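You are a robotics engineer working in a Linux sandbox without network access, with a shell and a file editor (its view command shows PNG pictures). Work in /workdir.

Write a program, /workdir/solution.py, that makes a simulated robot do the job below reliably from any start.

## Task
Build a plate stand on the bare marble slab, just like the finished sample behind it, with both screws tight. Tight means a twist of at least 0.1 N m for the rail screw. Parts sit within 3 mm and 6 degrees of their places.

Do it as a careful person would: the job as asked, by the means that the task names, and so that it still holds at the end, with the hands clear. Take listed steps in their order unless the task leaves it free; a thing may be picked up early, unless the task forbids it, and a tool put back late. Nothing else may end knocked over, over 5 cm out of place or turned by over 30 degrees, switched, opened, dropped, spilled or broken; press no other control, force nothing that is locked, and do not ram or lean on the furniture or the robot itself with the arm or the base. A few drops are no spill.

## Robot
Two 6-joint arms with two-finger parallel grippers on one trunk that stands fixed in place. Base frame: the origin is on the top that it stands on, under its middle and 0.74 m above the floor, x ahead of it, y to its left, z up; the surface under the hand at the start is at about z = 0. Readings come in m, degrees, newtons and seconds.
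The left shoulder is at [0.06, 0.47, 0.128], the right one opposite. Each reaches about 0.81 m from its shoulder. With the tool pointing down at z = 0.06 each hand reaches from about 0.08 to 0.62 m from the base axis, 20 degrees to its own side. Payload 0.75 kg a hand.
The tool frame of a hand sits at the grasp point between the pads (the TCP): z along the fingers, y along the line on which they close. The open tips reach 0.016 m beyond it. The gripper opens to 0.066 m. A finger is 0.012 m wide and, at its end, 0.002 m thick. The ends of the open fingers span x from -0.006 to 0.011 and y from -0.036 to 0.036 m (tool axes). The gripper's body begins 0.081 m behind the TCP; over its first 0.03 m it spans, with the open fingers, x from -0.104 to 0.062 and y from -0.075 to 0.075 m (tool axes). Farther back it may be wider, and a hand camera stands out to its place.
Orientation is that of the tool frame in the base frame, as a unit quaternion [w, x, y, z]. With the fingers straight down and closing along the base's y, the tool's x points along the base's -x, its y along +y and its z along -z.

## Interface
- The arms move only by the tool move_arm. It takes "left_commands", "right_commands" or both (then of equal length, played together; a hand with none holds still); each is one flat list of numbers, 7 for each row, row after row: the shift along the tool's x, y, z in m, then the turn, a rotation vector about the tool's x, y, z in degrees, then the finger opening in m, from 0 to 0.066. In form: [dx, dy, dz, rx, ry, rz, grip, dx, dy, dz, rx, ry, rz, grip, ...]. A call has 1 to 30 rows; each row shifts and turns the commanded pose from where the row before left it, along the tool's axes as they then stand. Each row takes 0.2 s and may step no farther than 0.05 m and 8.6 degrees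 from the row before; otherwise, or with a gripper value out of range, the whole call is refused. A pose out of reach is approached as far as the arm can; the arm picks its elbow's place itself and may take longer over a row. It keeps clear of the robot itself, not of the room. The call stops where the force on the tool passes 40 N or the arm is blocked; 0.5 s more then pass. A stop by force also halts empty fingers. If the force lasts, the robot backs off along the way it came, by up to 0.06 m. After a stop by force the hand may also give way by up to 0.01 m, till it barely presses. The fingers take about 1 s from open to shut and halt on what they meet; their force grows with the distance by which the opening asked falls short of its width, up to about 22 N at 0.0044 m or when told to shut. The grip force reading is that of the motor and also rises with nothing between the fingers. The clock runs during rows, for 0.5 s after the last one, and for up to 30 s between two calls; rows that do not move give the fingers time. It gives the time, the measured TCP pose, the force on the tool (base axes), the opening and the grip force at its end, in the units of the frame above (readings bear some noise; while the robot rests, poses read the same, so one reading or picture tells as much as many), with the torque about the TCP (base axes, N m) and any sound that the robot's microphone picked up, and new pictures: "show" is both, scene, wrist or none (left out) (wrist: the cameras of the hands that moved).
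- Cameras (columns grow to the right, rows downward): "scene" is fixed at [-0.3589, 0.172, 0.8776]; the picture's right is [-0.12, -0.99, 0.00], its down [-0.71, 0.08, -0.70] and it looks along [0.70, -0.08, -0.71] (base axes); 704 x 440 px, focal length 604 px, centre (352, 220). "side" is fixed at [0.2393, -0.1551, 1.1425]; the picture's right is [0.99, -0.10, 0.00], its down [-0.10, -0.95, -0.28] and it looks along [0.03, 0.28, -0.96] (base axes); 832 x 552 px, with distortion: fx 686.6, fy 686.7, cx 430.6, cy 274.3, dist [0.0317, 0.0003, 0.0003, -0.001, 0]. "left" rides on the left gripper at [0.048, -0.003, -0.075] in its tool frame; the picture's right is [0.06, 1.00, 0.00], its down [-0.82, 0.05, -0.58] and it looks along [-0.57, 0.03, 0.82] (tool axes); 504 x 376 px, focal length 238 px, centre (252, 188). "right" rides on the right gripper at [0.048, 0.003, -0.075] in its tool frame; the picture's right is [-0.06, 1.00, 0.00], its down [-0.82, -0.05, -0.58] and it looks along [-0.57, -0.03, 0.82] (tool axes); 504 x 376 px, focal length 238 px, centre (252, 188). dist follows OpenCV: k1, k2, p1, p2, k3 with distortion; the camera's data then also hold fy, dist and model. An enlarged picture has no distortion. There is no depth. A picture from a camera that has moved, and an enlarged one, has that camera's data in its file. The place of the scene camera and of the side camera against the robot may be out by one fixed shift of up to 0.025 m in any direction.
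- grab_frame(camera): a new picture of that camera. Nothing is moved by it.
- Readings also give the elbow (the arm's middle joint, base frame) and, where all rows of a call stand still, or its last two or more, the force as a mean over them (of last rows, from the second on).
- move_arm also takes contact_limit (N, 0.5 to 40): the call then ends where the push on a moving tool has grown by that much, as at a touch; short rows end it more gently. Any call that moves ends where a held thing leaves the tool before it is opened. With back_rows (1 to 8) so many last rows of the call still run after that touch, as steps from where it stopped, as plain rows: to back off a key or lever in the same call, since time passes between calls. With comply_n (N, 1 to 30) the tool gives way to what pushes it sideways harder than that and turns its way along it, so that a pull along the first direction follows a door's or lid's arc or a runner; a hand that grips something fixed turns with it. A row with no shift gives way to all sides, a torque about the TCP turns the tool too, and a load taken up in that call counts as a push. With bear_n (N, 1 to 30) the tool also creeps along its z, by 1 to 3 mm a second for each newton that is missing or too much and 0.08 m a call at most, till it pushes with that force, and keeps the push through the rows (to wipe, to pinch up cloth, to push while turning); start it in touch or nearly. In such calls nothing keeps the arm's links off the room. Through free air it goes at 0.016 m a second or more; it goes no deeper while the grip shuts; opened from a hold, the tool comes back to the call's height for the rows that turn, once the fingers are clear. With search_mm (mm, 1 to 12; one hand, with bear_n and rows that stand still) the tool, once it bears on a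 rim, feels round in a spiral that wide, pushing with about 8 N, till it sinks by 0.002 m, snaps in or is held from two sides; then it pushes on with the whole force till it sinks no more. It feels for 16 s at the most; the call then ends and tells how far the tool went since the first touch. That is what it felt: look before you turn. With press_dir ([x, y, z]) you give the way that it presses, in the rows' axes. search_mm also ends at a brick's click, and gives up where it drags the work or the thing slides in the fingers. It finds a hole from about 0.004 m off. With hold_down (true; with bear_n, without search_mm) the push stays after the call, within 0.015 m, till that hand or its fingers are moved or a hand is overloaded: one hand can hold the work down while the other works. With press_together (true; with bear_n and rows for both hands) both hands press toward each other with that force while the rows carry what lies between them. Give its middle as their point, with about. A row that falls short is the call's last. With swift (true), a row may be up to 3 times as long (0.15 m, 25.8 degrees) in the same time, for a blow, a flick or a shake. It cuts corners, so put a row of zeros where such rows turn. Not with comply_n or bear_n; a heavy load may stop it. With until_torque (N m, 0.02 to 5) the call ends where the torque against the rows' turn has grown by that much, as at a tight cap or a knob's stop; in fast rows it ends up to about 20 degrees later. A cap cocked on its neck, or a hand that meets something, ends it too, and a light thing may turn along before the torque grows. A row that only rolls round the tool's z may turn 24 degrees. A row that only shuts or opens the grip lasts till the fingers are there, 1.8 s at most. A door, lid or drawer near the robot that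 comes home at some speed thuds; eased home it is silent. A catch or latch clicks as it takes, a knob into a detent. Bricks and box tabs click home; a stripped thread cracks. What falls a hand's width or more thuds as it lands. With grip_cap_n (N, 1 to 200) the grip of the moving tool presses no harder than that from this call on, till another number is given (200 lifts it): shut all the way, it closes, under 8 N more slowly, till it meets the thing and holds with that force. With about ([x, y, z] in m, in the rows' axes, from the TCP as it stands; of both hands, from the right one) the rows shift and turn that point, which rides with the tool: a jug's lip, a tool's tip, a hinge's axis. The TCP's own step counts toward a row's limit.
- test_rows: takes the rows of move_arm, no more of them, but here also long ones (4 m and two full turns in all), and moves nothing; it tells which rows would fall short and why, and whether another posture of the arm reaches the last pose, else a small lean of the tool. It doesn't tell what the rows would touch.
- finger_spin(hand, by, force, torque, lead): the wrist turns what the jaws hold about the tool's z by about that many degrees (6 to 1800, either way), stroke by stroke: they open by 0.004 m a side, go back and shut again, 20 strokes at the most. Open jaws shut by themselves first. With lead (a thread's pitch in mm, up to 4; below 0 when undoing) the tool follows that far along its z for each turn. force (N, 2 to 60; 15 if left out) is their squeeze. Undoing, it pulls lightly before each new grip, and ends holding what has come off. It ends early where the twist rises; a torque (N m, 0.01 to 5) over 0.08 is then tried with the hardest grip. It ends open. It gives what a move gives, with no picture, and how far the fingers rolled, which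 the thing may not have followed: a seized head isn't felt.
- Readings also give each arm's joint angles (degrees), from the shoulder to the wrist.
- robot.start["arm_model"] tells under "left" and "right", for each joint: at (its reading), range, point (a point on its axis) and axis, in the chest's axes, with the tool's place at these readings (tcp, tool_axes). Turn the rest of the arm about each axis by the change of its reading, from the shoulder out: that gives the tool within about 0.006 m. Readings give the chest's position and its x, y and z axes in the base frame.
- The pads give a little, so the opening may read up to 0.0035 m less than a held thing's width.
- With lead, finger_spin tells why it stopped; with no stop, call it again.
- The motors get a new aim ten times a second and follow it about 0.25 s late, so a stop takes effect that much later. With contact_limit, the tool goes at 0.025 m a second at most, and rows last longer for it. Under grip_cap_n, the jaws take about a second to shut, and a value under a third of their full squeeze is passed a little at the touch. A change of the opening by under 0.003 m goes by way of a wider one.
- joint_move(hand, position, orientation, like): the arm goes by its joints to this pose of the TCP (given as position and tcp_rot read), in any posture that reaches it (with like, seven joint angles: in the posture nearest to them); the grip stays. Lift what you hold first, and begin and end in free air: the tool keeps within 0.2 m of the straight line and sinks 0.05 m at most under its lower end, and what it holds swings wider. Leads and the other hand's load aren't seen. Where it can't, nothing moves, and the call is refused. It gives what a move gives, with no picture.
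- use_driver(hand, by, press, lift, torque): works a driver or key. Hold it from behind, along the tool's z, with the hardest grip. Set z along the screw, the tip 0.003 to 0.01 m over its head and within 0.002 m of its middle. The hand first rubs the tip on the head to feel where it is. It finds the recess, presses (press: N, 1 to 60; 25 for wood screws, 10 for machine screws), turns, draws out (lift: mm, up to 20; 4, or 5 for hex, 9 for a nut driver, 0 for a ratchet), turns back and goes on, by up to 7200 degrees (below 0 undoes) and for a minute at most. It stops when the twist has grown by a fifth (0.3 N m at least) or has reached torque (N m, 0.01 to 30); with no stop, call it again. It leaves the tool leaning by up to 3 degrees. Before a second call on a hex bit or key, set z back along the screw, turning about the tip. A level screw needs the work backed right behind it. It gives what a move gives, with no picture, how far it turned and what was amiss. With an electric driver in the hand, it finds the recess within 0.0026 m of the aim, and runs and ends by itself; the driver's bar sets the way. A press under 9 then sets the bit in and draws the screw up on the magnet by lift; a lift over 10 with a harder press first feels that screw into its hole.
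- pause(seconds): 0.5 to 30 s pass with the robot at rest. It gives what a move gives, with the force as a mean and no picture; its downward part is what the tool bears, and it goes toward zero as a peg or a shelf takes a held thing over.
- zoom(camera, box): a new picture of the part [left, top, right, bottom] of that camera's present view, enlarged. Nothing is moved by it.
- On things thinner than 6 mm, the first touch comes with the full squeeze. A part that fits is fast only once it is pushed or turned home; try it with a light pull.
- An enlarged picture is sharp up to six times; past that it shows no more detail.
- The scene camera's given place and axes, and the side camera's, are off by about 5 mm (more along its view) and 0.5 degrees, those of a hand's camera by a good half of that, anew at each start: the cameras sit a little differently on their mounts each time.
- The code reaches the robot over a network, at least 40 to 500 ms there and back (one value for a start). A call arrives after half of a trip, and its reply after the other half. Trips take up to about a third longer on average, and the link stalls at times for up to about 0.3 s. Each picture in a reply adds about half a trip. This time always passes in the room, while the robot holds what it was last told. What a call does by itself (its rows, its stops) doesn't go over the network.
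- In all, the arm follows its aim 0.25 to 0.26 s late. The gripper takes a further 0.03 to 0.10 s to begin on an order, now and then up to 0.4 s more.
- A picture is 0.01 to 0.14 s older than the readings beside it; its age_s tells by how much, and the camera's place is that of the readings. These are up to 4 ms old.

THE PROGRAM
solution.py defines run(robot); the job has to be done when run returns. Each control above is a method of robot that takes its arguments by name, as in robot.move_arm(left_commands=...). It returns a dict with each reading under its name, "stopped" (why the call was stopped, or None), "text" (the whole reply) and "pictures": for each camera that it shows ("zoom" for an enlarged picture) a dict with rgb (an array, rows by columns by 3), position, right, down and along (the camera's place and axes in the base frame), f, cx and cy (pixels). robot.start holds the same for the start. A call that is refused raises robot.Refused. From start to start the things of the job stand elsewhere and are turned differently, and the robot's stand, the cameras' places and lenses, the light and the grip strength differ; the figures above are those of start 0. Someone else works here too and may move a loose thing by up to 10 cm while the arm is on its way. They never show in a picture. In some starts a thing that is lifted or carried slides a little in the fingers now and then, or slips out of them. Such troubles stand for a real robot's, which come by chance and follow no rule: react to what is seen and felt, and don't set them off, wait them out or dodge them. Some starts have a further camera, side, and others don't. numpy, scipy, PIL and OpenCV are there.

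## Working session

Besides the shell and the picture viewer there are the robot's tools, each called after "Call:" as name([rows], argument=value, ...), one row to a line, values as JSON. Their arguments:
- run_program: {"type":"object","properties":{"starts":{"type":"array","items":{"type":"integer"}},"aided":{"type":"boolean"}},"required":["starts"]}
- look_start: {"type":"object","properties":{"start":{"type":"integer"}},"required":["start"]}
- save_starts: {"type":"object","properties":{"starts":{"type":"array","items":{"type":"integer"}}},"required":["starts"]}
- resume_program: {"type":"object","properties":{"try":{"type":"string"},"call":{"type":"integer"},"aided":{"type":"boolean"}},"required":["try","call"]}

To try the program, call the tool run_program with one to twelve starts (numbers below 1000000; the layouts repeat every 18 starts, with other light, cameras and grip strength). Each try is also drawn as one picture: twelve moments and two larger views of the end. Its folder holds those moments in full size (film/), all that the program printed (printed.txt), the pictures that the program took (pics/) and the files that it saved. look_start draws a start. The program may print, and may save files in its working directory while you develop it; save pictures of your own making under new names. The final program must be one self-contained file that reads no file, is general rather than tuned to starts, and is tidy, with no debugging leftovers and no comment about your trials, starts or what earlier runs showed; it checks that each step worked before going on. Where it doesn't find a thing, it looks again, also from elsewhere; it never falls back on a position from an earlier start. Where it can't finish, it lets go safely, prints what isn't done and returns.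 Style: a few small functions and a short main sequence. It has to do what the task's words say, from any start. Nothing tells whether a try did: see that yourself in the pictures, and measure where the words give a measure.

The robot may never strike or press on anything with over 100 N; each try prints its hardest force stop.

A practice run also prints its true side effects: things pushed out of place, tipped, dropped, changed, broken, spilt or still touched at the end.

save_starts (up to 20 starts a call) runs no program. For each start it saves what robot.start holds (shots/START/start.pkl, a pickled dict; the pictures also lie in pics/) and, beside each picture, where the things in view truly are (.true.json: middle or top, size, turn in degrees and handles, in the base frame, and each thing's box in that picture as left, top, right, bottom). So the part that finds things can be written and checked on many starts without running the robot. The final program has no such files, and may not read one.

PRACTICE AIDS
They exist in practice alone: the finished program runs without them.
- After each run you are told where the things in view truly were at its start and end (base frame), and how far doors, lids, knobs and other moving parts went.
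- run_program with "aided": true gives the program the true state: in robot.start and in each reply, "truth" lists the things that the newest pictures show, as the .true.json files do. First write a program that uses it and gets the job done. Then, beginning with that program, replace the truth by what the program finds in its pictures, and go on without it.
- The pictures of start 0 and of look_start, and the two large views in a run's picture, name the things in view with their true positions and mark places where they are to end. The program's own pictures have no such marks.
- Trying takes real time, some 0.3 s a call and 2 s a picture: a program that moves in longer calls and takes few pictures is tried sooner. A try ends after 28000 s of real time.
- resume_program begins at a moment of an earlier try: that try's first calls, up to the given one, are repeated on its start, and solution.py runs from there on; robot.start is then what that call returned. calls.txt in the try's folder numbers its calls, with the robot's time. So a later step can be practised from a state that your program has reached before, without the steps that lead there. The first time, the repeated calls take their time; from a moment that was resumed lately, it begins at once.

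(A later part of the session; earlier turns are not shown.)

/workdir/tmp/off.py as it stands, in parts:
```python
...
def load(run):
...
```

```bash
cd /workdir; for s in 6 10 ; do echo "#### $s"; awk '/=== mount screw 3/{p=1} /take_driver/{p=0} p' runs/036_start$s/trace.txt | cut -c1-150; done; for s in 1 3 5 8 11 12 13 14; do echo "## $s"; awk '/=== mount screw 3/{p=1} /take_driver/{p=0} p' runs/036_start$s/trace.txt | grep -E "lower|sight" | cut -c1-150; done
```

```text
#### 6
149 === mount screw 3
150    grip [0] spin -180 q [ 39.   18.3 100.9  -0.   60.8 104.4]
153    refit block True 387 0.63 [-0.1 -0.5  1.3  0.2  0.  -0.2]
158    holding op 9.7 30.5
162    refit rail True 127 0.79 [-0.4 -0.1  0.5  0.  -0.   0. ]
163    ! zoom 2.51 times; it has an f, cx and cy of its own F None
163    in hand True 35 0.85 [-0.2 -0.4 -0.2 -0.3  0.1  0. ] [ 3.9 -0.2 41.8] true [396. 133.] z[58. 90.] tilt 1 yaw -91.0
164      to [ 0.  0. 27.] at [ 0.4 -0.1 26.4] F [1.7, 0.0, 2.2] op 9.7
165      to [ 0. -0. 17.] at [-0.4  0.2 16.9] F [0.5, -0.9, 3.8] op 9.7
166      to [ 0. -0. 11.] at [-0.4  0.1 10.4] F [-0.7, 0.9, 2.6] op 9.7
167      to [ 0. -0.  5.] at [-0.2  0.2  5.3] F [0.8, -0.8, 3.1] op 9.7
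168      to [ 0.  0. -1.] at [ 0.5 -1.4  2.1] F [2.0, -2.1, 10.6] op 9.7
168    lower True 2.1
173    refit rail True 198 0.91 [ 0.5 -0.3  0.5 -0.  -0.   0. ]
173    sight True 30 0.81 [-1.4 -1.4 -1.5  0.9 -0.8  0. ] true [394. 133.] z[18. 50.] tilt 3 yaw -91.0
173 === mount screw 4
174    grip [0] spin 45 q [ 41.9  11.5 111.1  -0.2  57.5 -27.8]
178    refit block True 193 0.86 [-1.2  0.4  1.  -0.   0.2 -0.4]
183    holding op 9.7 30.6
187    refit rail True 138 0.87 [-0.2  0.3  0.2  0.1 -0.  -0. ]
188    ! zoom 2.51 times; it has an f, cx and cy of its own F None
188    in hand True 33 0.80 [ 0.6 -0.3 -0.1 -0.4 -0.9  0. ] [ 3.7  0.6 40.5] true [309. 134.] z[60. 93.] tilt 2 yaw 45.0
189      to [ 0. -0. 27.] at [-1.6  0.  27. ] F [0.0, -0.3, 3.3] op 9.7
190      to [ 0.  0. 17.] at [-0.3  0.7 15.4] F [0.0, -0.2, 2.1] op 9.7
191      to [ 0. -0. 11.] at [ 0.3  0.8 10. ] F [0.7, -0.6, 3.2] op 9.7
192      to [ 0. -0.  5.] at [0.2 0.3 4.7] F [0.1, -1.0, 3.3] op 9.7
193      to [ 0. -0. -1.] at [-0.3  0.3  0.6] F [-0.9, 1.1, 12.1] op 9.7
193    lower True 0.6
198    refit rail True 193 0.89 [ 0.1 -0.1  0.1  0.1  0.   0. ]
198    sight True 21 0.57 [-0.4 -0.1 -1.  -0.  -0.2 -0. ] true [308. 134.] z[16. 48.] tilt 0 yaw 44.0
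#### 10
120 === mount screw 3
121    grip [0] spin -180 q [ 44.7  10.2 113.2  -0.   56.7 134.3]
124    refit block True 372 0.61 [-0.4 -0.1  1.   0.2 -0.1  0. ]
129    holding op 9.9 21.9
133    refit rail True 123 0.79 [ 0.2 -0.3  0.5  0.  -0.   0.1]
134    ! zoom 2.51 times; it has an f, cx and cy of its own F None
134    in hand True 28 0.65 [-0.7 -0.3 -0.2 -0.3  1.1 -0. ] [ 3.8 -0.7 41.7] true [396. 135.] z[58. 90.] tilt 2 yaw -91.0
135      to [ 0. -0. 27.] at [-0.1  0.8 25.6] F [1.2, -1.3, 3.6] op 9.9
136      to [ 0. -0. 17.] at [-0.7  0.6 17.4] F [1.4, -1.5, 2.5] op 9.9
137      to [ 0. -0. 11.] at [-0.9  0.9 10.5] F [1.0, -1.6, 3.0] op 9.9
138      to [ 0. -0.  5.] at [-0.8  0.6  5.5] F [0.7, -1.5, 2.5] op 9.9
139      to [ 0. -0. -1.] at [ 0.4 -0.8  1.9] F [0.3, -0.8, 8.3] op 9.9
139    lower True 1.9
144    refit rail True 187 0.86 [-0.1 -0.2  0.4 -0.1 -0.  -0. ]
144    sight True 28 0.76 [-1.4 -0.5 -0.   0.4 -1.   0. ] true [394. 134.] z[18. 50.] tilt 3 yaw -91.0
144 === mount screw 4
145    grip [0] spin 45 q [ 51.1   6.  118.9  -0.2  55.2   5.8]
149    refit block True 219 0.79 [-0.8  0.6  0.5 -0.1  0.1 -0. ]
154    holding op 9.9 22.3
158    refit rail True 124 0.79 [-0.2  0.5  0.   0.1 -0.  -0. ]
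159    ! zoom 2.51 times; it has an f, cx and cy of its own F None
159    in hand True 32 0.71 [ 0.4 -0.5 -0.2 -0.4 -0.8  0. ] [ 2.1  0.4 41.1] true [309. 133.] z[60. 92.] tilt 1 yaw 45.0
160      to [ 0.  0. 27.] at [-1.2  0.2 27. ] F [-0.1, -1.1, 3.7] op 9.9
161      to [-0.  0. 17.] at [-0.3  0.6 16.9] F [0.7, -1.3, 3.3] op 9.9
162      to [-0.  0. 11.] at [-1.3 -0.1 10. ] F [1.2, -1.1, 3.2] op 9.9
163      to [-0. -0.  5.] at [-0.6  1.1  5.5] F [1.3, -1.0, 3.7] op 9.9
164      to [-0.  0. -1.] at [-0.2  0.4  0.4] F [2.1, -1.4, 8.7] op 9.9
164    lower True 0.4
169    refit rail True 181 0.83 [-0.3  0.  -0.1  0.1 -0.   0.1]
169    sight True 27 0.73 [-0.2  0.1 -0.7 -0.1  0.4  0. ] true [308. 134.] z[16. 48.] tilt 0 yaw 45.0
## 1
125    lower True 0.5
130    sight True 18 0.49 [ 0.   0.1 -0.6 -0.1  0.1  0. ] true [392. 134.] z[16. 48.] tilt 0 yaw -90.0
150    lower True -0.4
155    sight True 15 0.41 [-0.2  0.7 -0.8 -0.4  0.   0. ] true [308. 134.] z[16. 48.] tilt 0 yaw 45.0
## 3
171    lower True 0.5
176    sight True 20 0.54 [ 0.6 -0.3 -1.2  0.   0.3 -0. ] true [391. 134.] z[16. 48.] tilt 0 yaw -89.0
196    lower True 0.2
201    sight True 24 0.65 [ 0.7 -0.3 -1.1  0.1  0.5  0. ] true [306. 134.] z[16. 48.] tilt 0 yaw 47.0
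## 5
175    lower True 2.2
181    sight True 24 0.65 [-1.6 -0.  -0.8 -0.1 -0.9  0. ] true [394. 134.] z[16. 49.] tilt 6 yaw -90.0
201    lower True -0.2
206    sight True 19 0.51 [-0.2 -0.1 -0.7  0.1  0.1 -0. ] true [308. 134.] z[16. 48.] tilt 0 yaw 62.0
## 8
134    lower True 1.7
139    sight True 23 0.62 [-0.1  0.5 -0.5 -0.3 -0.4  0. ] true [392. 134.] z[16. 48.] tilt 0 yaw -90.0
156    lower False 22.2
164    lower True -0.1
169    sight True 25 0.68 [-0.1  0.4 -0.2 -0.4 -0.4  0. ] true [308. 134.] z[16. 48.] tilt 0 yaw 44.0
## 11
163    lower True 0.5
168    sight True 24 0.65 [-0.5  0.4 -0.2 -0.3 -0.4 -0. ] true [392. 134.] z[16. 48.] tilt 0 yaw -90.0
185    lower False 21.7
193    lower True -0.3
198    sight True 26 0.70 [-0.2  0.4 -0.1 -0.3 -0.2 -0. ] true [310. 134.] z[16. 48.] tilt 0 yaw 65.0
## 12
123    lower True 0.3
128    sight True 21 0.57 [-0.3  0.2 -1.1 -0.2 -0.4  0. ] true [393. 134.] z[16. 48.] tilt 0 yaw -88.0
148    lower True 0.3
153    sight True 21 0.57 [ 0.8  0.3 -0.2 -0.1  0.6  0. ] true [308. 134.] z[16. 48.] tilt 0 yaw 59.0
## 13
153    lower True -0.4
158    sight True 16 0.43 [-0.3 -0.2  0.1  0.3 -0.2  0. ] true [293. 134.] z[16. 48.] tilt 0 yaw -60.0
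178    lower True 0.0
183    sight True 20 0.54 [-0.  -0.5 -0.4  0.3 -0.1 -0. ] true [209. 134.] z[16. 48.] tilt 0 yaw 90.0
## 14
154    lower True -0.2
159    sight True 19 0.51 [ 0.   0.8 -0.8 -0.5  0.1 -0. ] true [392. 134.] z[16. 48.] tilt 0 yaw -90.0
179    lower True -0.2
184    sight True 20 0.54 [-0.3  0.6 -0.9 -0.3 -0.1  0. ] true [309. 134.] z[16. 48.] tilt 0 yaw 66.0
```

```bash
cd /workdir; python3 - <<'E'
import pickle,numpy as np
for s in (6,10,5):
    L=pickle.load(open(f'runs/036_start{s}/log.pkl','rb'))['log']
    prev=None
    for i,(n,k,r) in enumerate(L):
        t=r.get('truth')
        if not t: continue
        cur=[(x['name'][:10],x['centre'],x['yaw'],x['tilt']) for x in t if x['name'] in('beech rail','rail screw') and x['centre'][1]<0.15 and x['centre'][0]>0.36]
        if cur and cur!=prev and i>100 and i<340: print(s,i+1,cur)
        if cur: prev=cur
E
```

```text
6 160 [('beech rail', [0.394, 0.03, 0.028], -91.0, 0), ('rail screw', [0.395, 0.134, 0.078], -91.0, 1)]
6 161 [('beech rail', [0.394, 0.03, 0.028], -91.0, 0), ('rail screw', [0.396, 0.133, 0.074], -91.0, 1)]
6 164 [('beech rail', [0.394, 0.03, 0.028], -91.0, 0), ('rail screw', [0.396, 0.133, 0.058], -91.0, 1)]
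6 165 [('beech rail', [0.394, 0.03, 0.028], -91.0, 0), ('rail screw', [0.395, 0.134, 0.049], -91.0, 1)]
6 166 [('beech rail', [0.394, 0.03, 0.028], -91.0, 0), ('rail screw', [0.394, 0.134, 0.042], -91.0, 1)]
6 167 [('beech rail', [0.394, 0.03, 0.028], -91.0, 0), ('rail screw', [0.395, 0.134, 0.037], -91.0, 1)]
6 168 [('beech rail', [0.394, 0.03, 0.028], -91.0, 0), ('rail screw', [0.395, 0.133, 0.034], -91.0, 2)]
6 169 [('beech rail', [0.394, 0.03, 0.028], -91.0, 0), ('rail screw', [0.394, 0.133, 0.034], -91.0, 3)]
6 219 [('beech rail', [0.405, 0.029, 0.028], -97.0, 0), ('rail screw', [0.418, 0.132, 0.034], -97.0, 6)]
6 266 [('beech rail', [0.407, 0.029, 0.028], -98.0, 0), ('rail screw', [0.423, 0.131, 0.034], -98.0, 6)]
10 131 [('beech rail', [0.394, 0.03, 0.028], -91.0, 0), ('rail screw', [0.395, 0.135, 0.08], -91.0, 2)]
10 132 [('beech rail', [0.394, 0.03, 0.028], -91.0, 0), ('rail screw', [0.396, 0.135, 0.075], -91.0, 2)]
10 133 [('beech rail', [0.394, 0.03, 0.028], -91.0, 0), ('rail screw', [0.396, 0.135, 0.074], -91.0, 2)]
10 135 [('beech rail', [0.394, 0.03, 0.028], -91.0, 0), ('rail screw', [0.395, 0.134, 0.058], -91.0, 2)]
10 136 [('beech rail', [0.394, 0.03, 0.028], -91.0, 0), ('rail screw', [0.395, 0.134, 0.049], -91.0, 1)]
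10 137 [('beech rail', [0.394, 0.03, 0.028], -91.0, 0), ('rail screw', [0.394, 0.135, 0.042], -91.0, 1)]
10 138 [('beech rail', [0.394, 0.03, 0.028], -91.0, 0), ('rail screw', [0.394, 0.134, 0.037], -91.0, 1)]
10 139 [('beech rail', [0.394, 0.03, 0.028], -91.0, 0), ('rail screw', [0.395, 0.133, 0.034], -91.0, 3)]
10 140 [('beech rail', [0.394, 0.03, 0.028], -91.0, 0), ('rail screw', [0.394, 0.134, 0.034], -91.0, 3)]
10 319 [('beech rail', [0.399, 0.03, 0.028], -94.0, 0), ('rail screw', [0.406, 0.134, 0.034], -94.0, 6)]
5 167 [('beech rail', [0.393, 0.03, 0.028], -91.0, 0), ('rail screw', [0.396, 0.135, 0.079], -90.0, 0)]
5 168 [('beech rail', [0.393, 0.03, 0.028], -91.0, 0), ('rail screw', [0.394, 0.133, 0.073], -91.0, 1)]
5 171 [('beech rail', [0.393, 0.03, 0.028], -91.0, 0), ('rail screw', [0.394, 0.134, 0.057], -91.0, 1)]
5 172 [('beech rail', [0.393, 0.03, 0.028], -91.0, 0), ('rail screw', [0.395, 0.134, 0.049], -90.0, 1)]
5 173 [('beech rail', [0.393, 0.03, 0.028], -91.0, 0), ('rail screw', [0.395, 0.134, 0.042], -91.0, 1)]
5 174 [('beech rail', [0.393, 0.03, 0.028], -91.0, 0), ('rail screw', [0.394, 0.134, 0.037], -91.0, 1)]
5 175 [('beech rail', [0.393, 0.03, 0.028], -91.0, 0), ('rail screw', [0.395, 0.133, 0.034], -91.0, 3)]
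5 176 [('beech rail', [0.393, 0.03, 0.028], -91.0, 0), ('rail screw', [0.394, 0.134, 0.033], -90.0, 6)]
5 198 [('beech rail', [0.393, 0.03, 0.028], -91.0, 0), ('rail screw', [0.394, 0.134, 0.032], -90.0, 6)]
5 201 [('beech rail', [0.393, 0.03, 0.028], -90.0, 0), ('rail screw', [0.392, 0.134, 0.032], -91.0, 0)]
5 243 [('beech rail', [0.393, 0.03, 0.028], -90.0, 0), ('rail screw', [0.392, 0.134, 0.032], 151.0, 0)]
5 244 [('beech rail', [0.393, 0.03, 0.028], -90.0, 0), ('rail screw', [0.392, 0.134, 0.031], 89.0, 0)]
5 245 [('beech rail', [0.393, 0.03, 0.028], -90.0, 0), ('rail screw', [0.392, 0.134, 0.031], 88.0, 0)]
5 248 [('beech rail', [0.393, 0.03, 0.028], -90.0, 0), ('rail screw', [0.392, 0.134, 0.031], -113.0, 0)]
5 249 [('beech rail', [0.393, 0.03, 0.028], -90.0, 0), ('rail screw', [0.392, 0.134, 0.031], 179.0, 0)]
5 250 [('beech rail', [0.393, 0.03, 0.028], -90.0, 0), ('rail screw', [0.392, 0.134, 0.031], 177.0, 0)]
5 253 [('beech rail', [0.393, 0.03, 0.028], -90.0, 0), ('rail screw', [0.392, 0.134, 0.03], -20.0, 0)]
5 254 [('beech rail', [0.393, 0.03, 0.028], -90.0, 0), ('rail screw', [0.392, 0.134, 0.03], -91.0, 0)]
5 255 [('beech rail', [0.393, 0.03, 0.028], -90.0, 0), ('rail screw', [0.392, 0.134, 0.03], -92.0, 0)]
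5 258 [('beech rail', [0.393, 0.03, 0.028], -90.0, 0), ('rail screw', [0.392, 0.134, 0.029], 68.0, 0)]
5 259 [('beech rail', [0.393, 0.03, 0.028], -90.0, 0), ('rail screw', [0.392, 0.134, 0.029], -1.0, 0)]
5 260 [('beech rail', [0.393, 0.03, 0.028], -90.0, 0), ('rail screw', [0.392, 0.134, 0.029], -3.0, 0)]
5 282 [('beech rail', [0.393, 0.03, 0.028], -90.0, 0), ('rail screw', [0.392, 0.134, 0.029], 160.0, 0)]
5 283 [('beech rail', [0.393, 0.03, 0.028], -90.0, 0), ('rail screw', [0.392, 0.134, 0.028], 89.0, 0)]
5 284 [('beech rail', [0.393, 0.03, 0.028], -90.0, 0), ('rail screw', [0.392, 0.134, 0.028], 88.0, 0)]
5 287 [('beech rail', [0.393, 0.03, 0.028], -90.0, 0), ('rail screw', [0.392, 0.134, 0.028], -110.0, 0)]
5 288 [('beech rail', [0.393, 0.03, 0.028], -90.0, 0), ('rail screw', [0.392, 0.134, 0.028], 179.0, 0)]
5 289 [('beech rail', [0.393, 0.03, 0.028], -90.0, 0), ('rail screw', [0.392, 0.134, 0.028], 178.0, 0)]
5 292 [('beech rail', [0.393, 0.03, 0.028], -90.0, 0), ('rail screw', [0.392, 0.134, 0.027], -21.0, 0)]
5 293 [('beech rail', [0.393, 0.03, 0.028], -90.0, 0), ('rail screw', [0.392, 0.134, 0.027], -91.0, 0)]
5 294 [('beech rail', [0.393, 0.03, 0.028], -90.0, 0), ('rail screw', [0.392, 0.134, 0.027], -92.0, 0)]
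5 297 [('beech rail', [0.393, 0.03, 0.028], -90.0, 0), ('rail screw', [0.392, 0.134, 0.026], 70.0, 0)]
5 298 [('beech rail', [0.393, 0.03, 0.028], -90.0, 0), ('rail screw', [0.392, 0.134, 0.026], -1.0, 0)]
5 299 [('beech rail', [0.393, 0.03, 0.028], -90.0, 0), ('rail screw', [0.392, 0.134, 0.026], -2.0, 0)]
5 302 [('beech rail', [0.393, 0.03, 0.028], -90.0, 0), ('rail screw', [0.392, 0.134, 0.026], -122.0, 0)]
5 303 [('beech rail', [0.393, 0.03, 0.028], -90.0, 0), ('rail screw', [0.392, 0.134, 0.026], -124.0, 0)]
5 304 [('beech rail', [0.393, 0.03, 0.028], -90.0, 0), ('rail screw', [0.392, 0.134, 0.026], -125.0, 0)]
```

```bash
cd /workdir; for s in 1 3 5 6 8 10 11 12 13 14; do echo "## $s"; awk '/=== mount rail/{p=1} /=== mount screw/{p=0} p' runs/036_start$s/trace.txt | grep -E "sight|TROUB" | cut -c1-150; done; awk '/=== mount rail/{p=1} /=== mount screw/{p=0} p' runs/036_start14/trace.txt | cut -c1-150 | head -50
```

```text
## 1
79    sight True 211 0.89 [ 0.  -0.4 -0.1 -0.1  0.1 -0.2] true [392.  30.] z[18. 38.] tilt 0 yaw 90.0
106    sight True 212 0.90 [-0.1 -0.2 -0.1 -0.1  0.3 -0.1] true [308.  30.] z[18. 38.] tilt 0 yaw -90.0
## 3
110    sight True 208 0.88 [-0.4  0.2  0.4 -0.   0.2  0.1] true [392.  30.] z[18. 38.] tilt 0 yaw -90.0
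152    sight True 200 0.85 [-0.5  0.2  0.3  0.  -0.2  0.2] true [308.  30.] z[18. 38.] tilt 0 yaw -90.0
## 5
99    sight True 197 0.83 [ 0.9 -0.4 -0.1 -0.1  0.5 -0.5] true [393.  30.] z[18. 38.] tilt 0 yaw -91.0
156    sight True 208 0.88 [-0.1  0.4  0.  -0.1  0.6 -0.2] true [308.  30.] z[18. 38.] tilt 0 yaw -90.0
## 6
96    sight True 203 0.86 [ 1.5 -0.3  0.1 -0.   0.7 -0.8] true [394.  30.] z[18. 38.] tilt 0 yaw -91.0
108 TROUBLE in follow : the arm was stopped: stopped in row 1 (left hand): the held thing left the tool; the commanded pose is now the measured one
149    sight True 207 0.88 [ 0.1 -0.2  0.2 -0.1  0.2  0. ] true [308.  30.] z[18. 38.] tilt 0 yaw -90.0
## 8
88    sight True 197 0.83 [ 0.3 -0.4  0.2 -0.  -0.2  0.1] true [392.  30.] z[18. 38.] tilt 0 yaw -90.0
115    sight True 213 0.90 [ 0.   0.3  0.1 -0.   0.2  0. ] true [308.  30.] z[18. 38.] tilt 0 yaw 90.0
## 10
93    sight True 193 0.82 [ 1.3 -0.5  0.2  0.   1.  -0.8] true [394.  30.] z[18. 38.] tilt 0 yaw -91.0
120    sight True 209 0.89 [ 0.2 -0.5  0.1 -0.1  0.4 -0. ] true [308.  30.] z[18. 38.] tilt 0 yaw -90.0
## 11
112    sight True 202 0.86 [ 0.  -0.4 -0.1  0.   0.5 -0.1] true [392.  30.] z[18. 38.] tilt 0 yaw -90.0
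144    sight True 198 0.84 [ 0.9 -0.5  0.1 -0.   0.7 -0.4] true [309.  30.] z[18. 38.] tilt 0 yaw -90.0
## 12
77    sight True 204 0.86 [ 0.1 -0.6 -0.1 -0.1  0.8 -0. ] true [392.  30.] z[18. 38.] tilt 0 yaw -90.0
104    sight True 190 0.81 [-0.4 -0.3  0.1 -0.1 -0.2  0.2] true [308.  30.] z[18. 38.] tilt 0 yaw 90.0
## 13
87    sight True 211 0.89 [ 0.6 -0.5  0.1 -0.  -0.2 -0.1] true [293.  30.] z[18. 38.] tilt 0 yaw 90.0
135    sight True 211 0.89 [ 0.  -0.4  0.2 -0.   0.2 -0.2] true [208.  30.] z[18. 38.] tilt 0 yaw -90.0
## 14
70 TROUBLE in insert : the rail is not seen in the fingers
79 TROUBLE in insert : the rail is not seen in the fingers
98    sight True 211 0.89 [ 0.1 -0.3  0.2 -0.   0.2  0.1] true [392.  30.] z[18. 38.] tilt 0 yaw 90.0
135    sight True 172 0.73 [ 0.4 -0.3  0.2 -0.   0.2 -0.2] true [309.  30.] z[18. 38.] tilt 0 yaw -90.0
50 === mount rail 1
51    grip [19] spin 180 q [ 46.9  29.3  97.9 -25.2  85.5 148.1]
55    refit rail True 157 0.71 [-0.2  0.8  0.2  0.1 -0.  -0.3]
57    refit rail True 157 0.76 [ 0.2 -0.5  0.5 -0.  -0.   0.2]
62    holding op 21.6 21.0
66    refit slab True 96 0.91 [ 0.7 -0.1  0.2 -0.  -0.  -0. ]
70    refit slab False 21 1.00 [-0.4  0.   0.1 -0.   0.  -0.2]
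70    in hand False 60 0.33 [ 0.  0.  0.  0.  0. -0.] [-11.   -0.   42.3] true [391.  31.] z[50. 71.] tilt 0 yaw 90.0
70 TROUBLE in insert : the rail is not seen in the fingers
72 === mount rail 1
75    refit slab True 96 0.91 [-0.2 -0.3  0.3 -0.  -0.  -0. ]
79    refit slab False 23 1.00 [-0.1 -0.   0.  -0.   0.  -0. ]
79    in hand False 54 0.30 [ 0.  0.  0.  0.  0. -0.] [-11.   -0.   42.3] true [391.  29.] z[53. 73.] tilt 0 yaw 90.0
79 TROUBLE in insert : the rail is not seen in the fingers
81 === mount rail 1
84    refit slab True 88 0.82 [ 0.3  0.3  0.2  0.   0.  -0. ]
88    refit slab False 21 0.95 [-0.2 -0.   0.1 -0.   0.  -0. ]
88    in hand True 69 0.38 [-0.1  0.3 -0.4  0.3  0.1 -0.1] [-10.6  -0.1  42.4] true [392.  31.] z[51. 72.] tilt 0 yaw 90.0
89      to [ 0. -0. 19.] at [ 0.2  0.1 18.7] F [1.0, -0.6, 2.5] op 21.6
90      to [0. 0. 9.] at [-0.8  0.4  9. ] F [0.4, 0.2, 2.0] op 21.6
91    in hand True 113 0.62 [ 0.   0.1  0.1 -0.  -0.1 -0.1] [-10.6  -0.1  42.3] true [391.  30.] z[27. 47.] tilt 0 yaw 90.0
92      to [-0. -0.  4.] at [-0.2  0.1  4.4] F [1.1, -0.5, 1.9] op 21.6
93      to [-0. -0. -1.] at [-0.  -0.1  0.5] F [-1.1, 4.6, 6.9] op 21.6
93    lower True 0.5
98    refit slab True 170 0.89 [ 0.1 -0.3  0.6 -0.   0.   0. ]
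98    sight True 211 0.89 [ 0.1 -0.3  0.2 -0.   0.2  0.1] true [392.  30.] z[18. 38.] tilt 0 yaw 90.0
98 === mount rail 2
99    grip [0] spin 0 q [ 16.6  21.1 103.  -14.3  57.4 101.1]
102    refit rail True 159 0.95 [-0.   0.4  0.7 -0.1 -0.   0. ]
104    refit rail True 155 0.93 [-0.3 -0.2  0.9 -0.   0.   0. ]
109    holding op 21.6 21.2
112    refit slab True 73 0.89 [ 0.1  0.2  0.3 -0.   0.  -0.1]
115    refit slab False 15 0.79 [ 0.2 -0.  -0.  -0.   0.  -0.1]
115    in hand True 130 0.87 [ 0.1  0.1  0.1  0.1 -0.   0.1] [ 8.4  0.1 20.6] true [307.  30.] z[52. 73.] tilt 0 yaw -90.0
116      to [-0.  0. 19.] at [-0.8  0.5 18.2] F [0.7, -1.3, 2.2] op 21.6
117      to [-0.  0.  9.] at [-0.3  0.1  9.5] F [1.0, 0.0, 3.0] op 21.6
118    in hand True 131 0.89 [-0.  -0.5 -0.3 -2.4  0.  -0.2] [ 8.   0.1 20.9] true [308.  30.] z[21. 52.] tilt 3 yaw -90.0
118    lower False 13.4
120    refit slab False 15 0.88 [-0.1 -0.1  0.  -0.   0.   0. ]
120    in hand True 112 0.75 [-0.1  0.2 -0.   1.5  0.   0.5] [ 8.2 -0.  20.9] true [307.  29.] z[40. 64.] tilt 1 yaw -90.0
121      to [ 0. -0. 19.] at [-0.2 -0.1 19.6] F [-2.5, 3.8, 0.5] op 21.6
122      to [ 0. -0.  9.] at [ 0.1 -0.3 10.4] F [0.5, 0.4, 3.6] op 21.6
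123    in hand True 121 0.82 [ 0.1 -0.4 -0.1 -2.4  0.  -0.1] [ 7.8  0.  21.1] true [308.  30.] z[21. 52.] tilt 3 yaw -90.0
123    lower False 13.5
125    refit slab False 15 0.94 [-0.  -0.3  0.2 -0.   0.  -0.1]
125    in hand True 126 0.85 [-0.   0.4  0.1  2.3 -0.1  0.3] [ 8.2 -0.  20.9] true [308.  29.] z[43. 65.] tilt 0 yaw -90.0
126      to [ 0.  -0.4 19. ] at [ 0.4 -0.5 17.6] F [-1.1, 2.5, 1.0] op 21.6
127      to [ 0.  -0.4  9. ] at [-0.6  0.5  7.7] F [0.7, -1.5, 3.3] op 21.6
128    in hand True 121 0.82 [ 0.1 -0.1 -0.1 -0.6 -0.  -0. ] [ 8.   0.1 21. ] true [308.  30.] z[24. 47.] tilt 1 yaw -90.0
129      to [ 0.  -0.4  4. ] at [-0.6  0.3  4. ] F [-3.7, 5.9, 0.5] op 21.6
```

```bash
cd /workdir; for s in 3 8 13 ; do echo "#### $s"; awk '/take_driver/{p=1} /mount peg/{p=0} p' runs/036_start$s/trace.txt | grep -E "===|survey|grip|holding|TROUBLE|   tip \[|gauged|stroke" | cut -c1-110; done
```

```text
#### 3
201 === take_driver
206 survey screwdriver [517.9  34.1  -4. ]
207    grip [1] spin 0 q [ 34.5  52.9  51.5  34.4  60.9 -72.7]
217    holding op 32.5 32.1
217 === swing_upright
223 === drive
228    tip [ -4.5   6.  167.3] true [228.  77.] z[ 48. 256.] tilt 84 yaw -28.0
234    gauged [ -4.1   5.9 165.5]
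239    stroke 9.0 False true [390. 135.] z[15. 47.] tilt 0 yaw 5.0
244    stroke 8.0 False true [390. 135.] z[14. 46.] tilt 0 yaw 103.0
250    stroke 0.8 False true [390. 135.] z[14. 46.] tilt 0 yaw -98.0
255    stroke 4.0 False true [390. 135.] z[13. 45.] tilt 0 yaw -9.0
270 TROUBLE in find_tip : the tip of the screwdriver is not seen
272 === put_back
285 survey screwdriver [526.3  50.7  -4.7]
285 === take_driver
286    grip [1] spin 0 q [ 32.6  52.7  52.   35.   62.2 -75.2]
296    holding op 32.5 32.7
296 === swing_upright
302 === drive
307    tip [ -2.2   7.2 167.2] true [227.  81.] z[ 49. 257.] tilt 85 yaw -23.0
313    gauged [ -2.    7.2 166.2]
319    stroke 3.8 False true [390. 135.] z[12. 44.] tilt 0 yaw 89.0
324    stroke 2.5 False true [390. 135.] z[12. 44.] tilt 0 yaw 178.0
329    stroke 1.9 False true [390. 135.] z[11. 43.] tilt 0 yaw -92.0
334    stroke 1.2 False true [390. 135.] z[10. 42.] tilt 0 yaw -1.0
337 TROUBLE in follow : the arm was stopped: stopped in row 19 (left hand): the torque grew by the amount aske
340    stroke 1.0 True true [390. 135.] z[10. 42.] tilt 0 yaw -114.0
340 === drive
345    tip [ -3.8   6.2 166.2] true [229.  78.] z[ 47. 254.] tilt 85 yaw -29.0
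352    gauged [ -3.7   6.2 166.1]
357    stroke 6.3 False true [306. 134.] z[15. 47.] tilt 0 yaw 170.0
362    stroke 8.0 False true [306. 134.] z[15. 47.] tilt 0 yaw -101.0
367    tip [ -6.8   8.  166.1] true [229.  79.] z[ 46. 254.] tilt 84 yaw -23.0
374    gauged [ -6.6   8.  165.6]
379    stroke 6.9 False true [306. 134.] z[14. 46.] tilt 0 yaw 68.0
384    stroke 5.5 False true [306. 134.] z[14. 46.] tilt 0 yaw -35.0
389    stroke 8.3 False true [306. 134.] z[13. 45.] tilt 0 yaw 53.0
394    tip [ -4.    3.8 165.6] true [227.  79.] z[ 44. 251.] tilt 84 yaw -36.0
400    gauged [ -4.2   3.8 166.7]
405    stroke -0.2 False true [306. 134.] z[13. 45.] tilt 0 yaw 53.0
410    tip [  2.3   0.5 166.7] true [224.  81.] z[ 54. 260.] tilt 85 yaw -53.0
418    gauged [  2.7   0.5 164. ]
424    stroke 3.3 False true [306. 134.] z[12. 44.] tilt 0 yaw 170.0
429    stroke 5.4 False true [306. 134.] z[12. 44.] tilt 0 yaw -105.0
434    tip [  1.2   4.3 164. ] true [223.  82.] z[ 47. 254.] tilt 85 yaw -31.0
441    gauged [  1.9   4.1 160.3]
448    stroke 3.6 False true [306. 134.] z[11. 43.] tilt 0 yaw 45.0
453    stroke -2.5 False true [306. 134.] z[11. 43.] tilt 0 yaw -36.0
468 TROUBLE in find_tip : the tip of the screwdriver is not seen
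470 === put_back
484 survey screwdriver [522.8  37.   -4.6]
484 === take_driver
485    grip [1] spin 0 q [ 34.   53.9  49.6  34.4  62.3 -73.1]
495    holding op 32.8 32.0
495 === swing_upright
501 === drive
506    tip [ -4.2  11.5 166.4] true [229.  79.] z[ 50. 259.] tilt 84 yaw -14.0
513    gauged [ -3.8  11.4 164.2]
519    stroke 2.5 False true [306. 134.] z[10. 42.] tilt 0 yaw 147.0
524    stroke 1.8 False true [306. 134.] z[10. 42.] tilt 0 yaw 49.0
527 TROUBLE in follow : the arm was stopped: stopped in row 13 (left hand): the torque grew by the amount aske
530    stroke 0.7 True true [306. 134.] z[10. 42.] tilt 0 yaw 9.0
530 === put_back
545 survey screwdriver [522.2  34.6  -3.8]
#### 8
169 === take_driver
175 survey screwdriver [501.9 -11.5 -12.8]
176    grip [1] spin 5 q [ 38.8  59.9  37.8  32.5  66.3 -68.2]
186    holding op 33.2 33.1
198 survey screwdriver [506.7  68.3 -14.3]
199    grip [1] spin 10 q [ 32.2  46.1  64.6  37.1  57.3 -79.4]
209    holding op 33.2 33.2
221 survey screwdriver [507.2 148.5 -11.3]
222    grip [1] spin 0 q [ 23.9  41.2  74.   39.1  62.5 -95.3]
232    holding op 32.4 33.2
232 === swing_upright
238 === drive
243    tip [ -3.5  10.8 165.1] true [230.  79.] z[ 47. 255.] tilt 86 yaw -9.0
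248    gauged [ -3.9  10.9 167. ]
254    stroke -0.4 False true [392. 134.] z[16. 48.] tilt 0 yaw -134.0
259    tip [  0.7   0.5 167. ] true [228.  79.] z[ 53. 259.] tilt 86 yaw -51.0
265    gauged [  1.3   0.5 164. ]
271    stroke 6.3 False true [392. 134.] z[15. 47.] tilt 0 yaw -3.0
277    stroke 0.9 False true [392. 134.] z[14. 46.] tilt 0 yaw 85.0
282    tip [  0.5  -0.2 164. ] true [227.  79.] z[ 55. 261.] tilt 86 yaw -55.0
288    gauged [  1.4  -0.3 159.5]
293    stroke 5.0 False true [392. 134.] z[14. 46.] tilt 0 yaw -93.0
298    stroke 7.1 False true [392. 134.] z[13. 45.] tilt 0 yaw -7.0
303    tip [  2.3   0.8 159.5] true [227.  80.] z[ 52. 257.] tilt 87 yaw -50.0
309    gauged [  2.9   0.7 155.9]
315    stroke 3.6 False true [392. 134.] z[12. 44.] tilt 0 yaw 87.0
320    stroke 2.7 False true [392. 134.] z[12. 44.] tilt 0 yaw 177.0
325    stroke 4.8 False true [392. 134.] z[11. 43.] tilt 0 yaw -95.0
330    tip [  4.    2.8 155.9] true [226.  81.] z[ 50. 256.] tilt 87 yaw -38.0
337    gauged [  4.4   2.7 153.6]
343    stroke 1.1 False true [392. 134.] z[10. 42.] tilt 0 yaw -4.0
346 TROUBLE in follow : the arm was stopped: stopped in row 19 (left hand): the torque grew by the amount aske
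349    stroke 1.0 True true [392. 134.] z[10. 42.] tilt 0 yaw -116.0
349 === drive
354    tip [  3.    1.5 153.6] true [226.  81.] z[ 47. 253.] tilt 87 yaw -39.0
361    gauged [  3.    1.5 153.4]
366    stroke 9.2 False true [308. 134.] z[15. 47.] tilt 0 yaw 132.0
371    tip [  0.5   2.  153.4] true [226.  79.] z[ 45. 251.] tilt 86 yaw -39.0
378    gauged [  0.5   2.  153.6]
383    stroke 8.3 False true [308. 134.] z[14. 46.] tilt 0 yaw -133.0
388    stroke 5.8 False true [308. 134.] z[14. 46.] tilt 0 yaw 51.0
393    stroke 6.7 False true [308. 134.] z[13. 45.] tilt 0 yaw 137.0
398    tip [ -1.5   4.8 153.6] true [227.  79.] z[ 45. 252.] tilt 86 yaw -27.0
404    gauged [ -1.3   4.7 152.9]
408    stroke -0.0 False true [308. 134.] z[13. 45.] tilt 0 yaw 137.0
413    tip [ -7.8   2.  152.9] true [228.  79.] z[ 46. 253.] tilt 84 yaw -42.0
420    gauged [ -7.2   2.  150.7]
426    stroke -0.5 False true [308. 134.] z[13. 45.] tilt 0 yaw -49.0
431    tip [-15.    4.5 150.7] true [231.  76.] z[ 45. 253.] tilt 80 yaw -37.0
437    gauged [-14.5   4.5 149.1]
442    stroke -1.1 False true [308. 134.] z[13. 45.] tilt 0 yaw -49.0
457 TROUBLE in find_tip : the tip of the screwdriver is not seen
460 === take_driver
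482 survey screwdriver [101.8 233.9  53.3]
483    grip [1] spin 0 q [106.8 -10.4 155.8 -60.6  38.3 120.5]
486 TROUBLE in locate : the screwdriver is not where it was
489 === take_driver
508 survey screwdriver [104.5 238.7  47.9]
509    grip [1] spin 5 q [106.4 -11.5 157.  -61.   37.9 120.1]
512 TROUBLE in locate : the screwdriver is not where it was
515 === take_driver
532 survey screwdriver [106.6 234.7  52. ]
533    grip [1] spin 5 q [106.2  -9.5 154.9 -59.1  39.8 121.8]
542 TROUBLE in fetch : the fingers missed the screwdriver
545 === take_driver
546    grip [1] spin 15 q [105.2  -5.5 150.7 -54.4  44.4 125.9]
552 TROUBLE in locate : the screwdriver is not where it was
#### 13
183 === take_driver
189 survey screwdriver [373.4 -65.6  23.6]
190    grip [1] spin 0 q [ 58.1  39.8  76.7   9.8  29.2 -15.4]
200    holding op 12.0 0.1
200 === swing_upright
201 TROUBLE in follow : the arm was stopped: stopped in row 1 (left hand): the held thing left the tool; the c
204 === take_driver
209 survey screwdriver [373.6 -61.9  23.6]
210    grip [1] spin 0 q [ 57.9  39.2  77.8  10.2  28.7 -16. ]
220    holding op 32.6 22.5
220 === swing_upright
226 === drive
231    tip [ 11.5  -1.  166.7] true [128.  79.] z[ 49. 257.] tilt 85 yaw -31.0
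236    gauged [ 11.1  -1.  169.2]
243 TROUBLE in stroke : the tip of the screwdriver meets nothing
245 === put_back
260 survey screwdriver [373.9 -59.   22.8]
260 === take_driver
261    grip [1] spin 0 q [ 57.5  38.8  78.4  11.7  28.6 -18.3]
271    holding op 32.8 21.9
271 === swing_upright
277 === drive
287    tip [ -3.   10.5 167.3] true [130.   2.] z[ 50. 258.] tilt 85 yaw -13.0
293    gauged [ -2.5  10.4 165. ]
298    stroke 6.4 False true [293. 134.] z[15. 47.] tilt 0 yaw 78.0
303    stroke 5.7 False true [293. 134.] z[15. 47.] tilt 0 yaw 165.0
308    stroke 5.2 False true [293. 134.] z[14. 46.] tilt 0 yaw -104.0
313    stroke 4.2 False true [293. 134.] z[13. 45.] tilt 0 yaw -15.0
318    stroke 3.3 False true [293. 134.] z[12. 44.] tilt 0 yaw 76.0
323    stroke 2.7 False true [293. 134.] z[12. 44.] tilt 0 yaw 165.0
328    stroke 1.9 False true [293. 134.] z[11. 43.] tilt 0 yaw -104.0
333    stroke 2.0 False true [293. 134.] z[11. 43.] tilt 0 yaw -104.0
338    tip [ -6.5   3.5 165. ] true [128.  80.] z[ 46. 253.] tilt 82 yaw -41.0
344    gauged [ -6.9   3.5 166.8]
350    stroke 1.6 False true [293. 134.] z[10. 42.] tilt 0 yaw 78.0
354 TROUBLE in follow : the arm was stopped: stopped in row 8 (left hand): the torque grew by the amount asked
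357    stroke 0.7 True true [293. 134.] z[10. 42.] tilt 0 yaw -85.0
357 === drive
367    tip [ -4.    3.8 166.8] true [129.   1.] z[ 49. 257.] tilt 83 yaw -35.0
374    gauged [ -3.9   3.7 166.4]
380    stroke 0.6 False true [209. 134.] z[16. 48.] tilt 0 yaw 12.0
383    stroke 0.3 False true [209. 134.] z[16. 48.] tilt 0 yaw 12.0
388    tip [ -3.2  18.5 166.4] true [131.  83.] z[ 45. 254.] tilt 85 yaw -9.0
395    gauged [ -3.3  18.5 166.6]
400    stroke 3.0 False true [209. 134.] z[15. 47.] tilt 0 yaw 139.0
404    stroke -0.1 False true [209. 134.] z[15. 47.] tilt 0 yaw 139.0
414    tip [ -5.3  11.3 166.6] true [131.   2.] z[ 50. 259.] tilt 84 yaw -16.0
421    gauged [ -5.2  11.2 166.4]
426    stroke 6.4 False true [209. 134.] z[15. 47.] tilt 0 yaw -57.0
431    stroke 7.4 False true [209. 134.] z[14. 46.] tilt 0 yaw 55.0
441    tip [ -6.2  11.5 166.4] true [131.   2.] z[ 49. 258.] tilt 83 yaw -19.0
448    gauged [ -6.1  11.5 165.9]
453    stroke 4.7 False true [209. 134.] z[13. 45.] tilt 0 yaw -113.0
458    stroke 4.1 False true [209. 134.] z[13. 45.] tilt 0 yaw -23.0
463    stroke 3.2 False true [209. 134.] z[12. 44.] tilt 0 yaw 67.0
468    stroke 2.5 False true [209. 134.] z[11. 43.] tilt 0 yaw 157.0
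473    stroke 1.8 False true [209. 134.] z[10. 42.] tilt 0 yaw -113.0
478    stroke 4.6 False true [209. 134.] z[10. 42.] tilt 0 yaw -147.0
488    tip [ -5.2   9.8 165.9] true [129.  -1.] z[ 51. 259.] tilt 83 yaw -22.0
495    gauged [ -5.3   9.8 165.9]
500 TROUBLE in follow : the arm was stopped: stopped in row 27 (left hand): the torque grew by the amount aske
503    stroke 1.3 True true [209. 134.] z[10. 42.] tilt 0 yaw 69.0
503 === put_back
518 survey screwdriver [381.  -61.8  22.9]
```

```bash
cd /workdir; grep -l "finger_spin" tmp/*.py old/* runs/*/solution.py 2>/dev/null; for f in $(grep -l finger_spin runs/*/calls.txt); do echo $f; grep finger_spin $f | cut -c1-200 | head -5; done; grep -l use_driver runs/*/calls.txt
```

```text
tmp/e2.py
tmp/e3.py
runs/014_start0/solution.py
runs/016_start0/solution.py
runs/018_start0/solution.py
runs/014_start0/calls.txt
91 166.9 s finger_spin
114 258.0 s finger_spin
runs/015_start0/calls.txt
91 166.9 s finger_spin
runs/016_start0/calls.txt
91 166.9 s finger_spin
197 348.7 s finger_spin
runs/017_start0/calls.txt
91 166.9 s finger_spin
runs/018_start0/calls.txt
91 166.9 s finger_spin
322 544.0 s finger_spin
329 556.5 s finger_spin
runs/019_start0/calls.txt
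91 166.9 s finger_spin
322 544.0 s finger_spin
329 556.5 s finger_spin
runs/029_start7/calls.txt
```

```bash
cd /workdir; cat tmp/e2.py tmp/e3.py | cut -c1-220; for r in 014 016 018; do echo "### $r"; grep -i -B1 -A3 "spin" runs/${r}_start0/printed.txt | cut -c1-330 | head -24; done
```

```text
def run(robot):
    robot = Spy(robot); T0 = robot.truth
    park_right_arm(robot)
    arm = Arm(robot)
    slab = study_slab(arm); W = slab @ shift(-0.35)
    try:
        for k, t in enumerate([t for t in T0 if t['name'] == 'beech rail']):
            yaw = (t['yaw'] - 90 + 90) % 180 - 90
            rail = W @ on_table(*t['centre'][:2], np.radians(yaw))
            hold = tool_pose((0, 0, 0.0195), -90) @ shift(-0.003)
            arm.grip = 0.05
            swing(arm, shift(z=0.16) @ rail @ hold); arm.move(shift(z=0.07) @ rail @ hold)
            f = Fit(arm.look(), rail_edges, rail, NEAR); print('rail', f.count, vec(inv(rail) @ f.pose)); rail = f.pose
            arm.grip = 0.04
            arm.move(shift(z=0.025) @ rail @ hold); arm.move(rail @ hold, 0.5); say(arm, 'down', rail @ hold)
            arm.fingers(0)
            arm.move(shift(z=0.12) @ rail @ hold, 0.6)
            place = slab @ shift(RAIL_X[1 - k], RAIL_Y, SLAB[2])
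            swing(arm, shift(0, 0.0, 0.10) @ place @ hold); arm.move(shift(z=0.04) @ place @ hold)
            v = arm.look(); f = Fit(v, rail_edges, arm.tool @ inv(hold), NEAR); g = Fit(v, slab_edges, slab, NEAR)
            print('in hand', f.count, vec(hold @ inv(arm.tool) @ f.pose), 'slab', g.count, vec(inv(slab) @ g.pose))
            hold = inv(f.pose) @ arm.tool; pin = apply(inv(hold), (0, -RAIL_END, 0))
            thread(arm, place @ hold, pin, 0.014, 0.007)
            goal = shift(z=-0.002) @ place @ hold; arm.move(goal, 0.3, free=False); say(arm, 'home', goal, pin)
            v = arm.look(); f = Fit(v, rail_edges, arm.tool @ inv(hold), NEAR); print('placed', f.count, vec(inv(place) @ f.pose))
            arm.fingers(0.04); arm.move(shift(z=0.08) @ place @ hold); arm.grip = OPEN; arm.move(shift(0, 0.08, 0.08) @ place @ hold)
            v = arm.look(); f = Fit(v, rail_edges, place, NEAR); g = Fit(v, slab_edges, slab, NEAR); print('left', f.count, vec(inv(g.pose @ inv(slab) @ place) @ f.pose))
            arm.move(shift(0, 0.08, 0.15) @ place @ hold)
        for k, t in enumerate([t for t in T0 if t['name'] == 'rail screw']):
            screw = W @ shift(*t['centre'][:2], 0.006)
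            hold = tool_pose((0, 0, 0.028 + 0.016), 104) @ shift(-0.002 * k)
            if inverse(screw @ hold) is None: hold = turn(2, np.pi) @ hold
            arm.grip = 0.03
            swing(arm, shift(z=0.13) @ screw @ hold); arm.move(shift(z=0.05) @ screw @ hold); arm.look()
            arm.move(shift(z=0.012) @ screw @ hold); arm.move(screw @ hold, 0.3); say(arm, 'down', screw @ hold); arm.look()
            arm.fingers(0); say(arm, 'shut', screw @ hold)
            arm.move(shift(z=0.1) @ screw @ hold, 0.4); say(arm, 'up')
            hold = tool_pose((0, 0, 0.028 + 0.016), -90) @ shift(-0.002 * k)
            place = slab @ shift(RAIL_X[k], RAIL_Y + RAIL_END, 0.010)
            swing(arm, shift(z=0.09) @ place @ hold); arm.move(shift(-0.02*np.sign(RAIL_X[k]), 0, 0.05) @ place @ hold); arm.look(); robot.zoom(camera='left', box=[168, 80, 336, 206]); print(things(robot, 'rail screw'))
            tip = apply(inv(hold), (0, 0, 0))
            thread(arm, place @ hold, tip, 0.028, 0.007)
            for z in (0.013, 0.008, 0.005):
                goal = shift(z=z) @ place @ hold; arm.move(goal, 0.3, free=False); say(arm, z, goal, tip)
            arm.look(); print(things(robot, 'rail screw'))
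            for i in range(3):
                r = robot.finger_spin(hand='left', by=1800, lead=1.0, torque=0.15); arm.take(r); print(r['text'].split('chest')[-1][-400:], r['stopped']); say(arm, 'spin', place @ hold, tip); print(vec(inv(place@hold)@ar
                if 'rose' in r['text'] or 'tight' in r['text'] or r['stopped']: break
            r = robot.move_arm(left_commands=[0, 0, -0.02, 0, 0, 0, 0.03] * 3, show='wrist'); arm.take(r); arm.grip = 0.03; print(things(robot, 'rail screw')); arm.anchor()
            arm.move(shift(z=0.06) @ arm.tool)
    except Trouble as e:
        print(e)
    dump(robot, offsets=arm.offsets, mount=arm.mount, stand=arm.stand, slab=slab)
def run(robot):
    robot = Spy(robot)
    arm, slab = resumed(robot, 0.05)
    arm.anchor()
    rail = slab @ shift(RAIL_X[1], RAIL_Y, SLAB[2])
    def locate():
        nonlocal rail
        arm.grip = 0.05
        swing(arm, rail @ tool_pose((0, RAIL_END, 0.075), -90))
        f = Fit(arm.look(), rail_edges, rail, NEAR); print('rail', f.count, vec(inv(slab @ shift(RAIL_X[1], RAIL_Y, SLAB[2])) @ f.pose), things(robot, 'rail screw')[-1]['yaw']); rail = f.pose
        return rail @ shift(0, RAIL_END, 0.02)
    place = locate()
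    out = []
    for limit in (0.03, 0.05, 0.07, 0.1):
        for k in range(2):
            r = robot.move_arm(left_commands=[0, 0, 0, 0, 0, 4, 0.018] * 6, until_torque=limit, about=[0.004, 0, 0]); out.append((limit, bool(r['stopped']), r['left_wrist_torque'][2]))
            r = robot.move_arm(left_commands=[0, 0, 0, 0, 0, -(-47 - r['left_joint angles'][6]) / 2, 0.018] * 2)
    print('air', out); arm.take(r); arm.anchor()
    arm.grip = 0.018
    goal = place @ tool_pose((0, 0, 0.0172), -90) @ shift(-0.004)
    for limit in (0.05, 0.07, 0.07, 0.1, 0.1, 0.12, 0.12, 0.15, 0.15, 0.2):
        arm.move(shift(z=0.01) @ goal); arm.move(goal, 0.3, free=False); arm.fingers(0); q = arm.q[5]
        arm.take(robot.move_arm(left_commands=[0, 0, 0, 0, 0, 4, 0] * 6, until_torque=limit, about=[0.004, 0, 0])); r = arm.reply
        print(limit, 'rolled %.1f' % np.degrees(q - arm.q[5]), mm(apply(inv(arm.tool), place[:3, 3])), 'Fz', r['left_ft_force'][2], 'Tz', r['left_wrist_torque'][2], mm(arm.opening), (r['stopped'] or '')[:60])
        arm.aim = arm.q + joint_lag(arm.q)[0]; arm.fingers(0.018); arm.move(shift(z=0.008) @ arm.tool); arm.anchor()
    place = locate()
    goal = place @ tool_pose((0, 0, 0.0172), -60) @ shift(-0.002); arm.grip = 0.018
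    for limit in (0.1, 0.2):
        arm.move(shift(z=0.01) @ goal); arm.move(goal, 0.3, free=False); arm.fingers(0)
        r = robot.finger_spin(hand='left', by=30, lead=1.0, torque=limit, force=60); arm.take(r); print(r['text'].split('chest axes')[-1][52:], r['left_wrist_torque'], r['left_opening'], r['left_joint angles'][6], r['clo
        arm.aim = arm.q + joint_lag(arm.q)[0]; arm.fingers(0.018); arm.move(shift(z=0.008) @ arm.tool); arm.anchor()
    locate()
    dump(robot, **ST)
### 014
stopped: the grip shut on nothing the grip shut on nothing
91 spin miss [-0.2  0.5  1.2] F [0.8, -0.4, 0.0] op 0.0 0.1 the grip shut on nothing 
[ 1.23 -0.11 -1.2   0.21 -0.92 -2.59] 166.9
[{'name': 'rail screw', 'centre': [0.316, 0.175, 0.016], 'size': [0.011, 0.011, 0.032], 'yaw': 120.0, 'tilt': 180, 'foot_top_z': [0.0, 0.032]}, {'name': 'rail screw', 'centre': [0.289, 0.237, 0.022], 'size': [0.011, 0.011, 0.032], 'yaw': 104.0, 'tilt': 0, 'foot_top_z': [0.006, 0.038]}]
99 down miss [ 0.  -0.2 -1.1] F [0.2, -0.7, 3.3] op 30.0 0.1  
--
stopped: the arm has no room for the strokes the arm has no room for the strokes
114 spin miss [ 1.5 -1.4  5.3] F [-1.9, 2.4, 0.2] op 10.1 13.5 the arm has no room for the strokes 
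[  1.83  -0.05  -5.32  -0.11  -0.2  124.25] 258.0
[{'name': 'rail screw', 'centre': [0.316, 0.175, 0.016], 'size': [0.011, 0.011, 0.032], 'yaw': 120.0, 'tilt': 180, 'foot_top_z': [0.0, 0.032]}, {'name': 'rail screw', 'centre': [0.391, 0.134, 0.031], 'size': [0.011, 0.011, 0.032], 'yaw': 61.0, 'tilt': 0, 'foot_top_z': [0.015, 0.047]}]
a pose is out of reach
### 016
### 018
```

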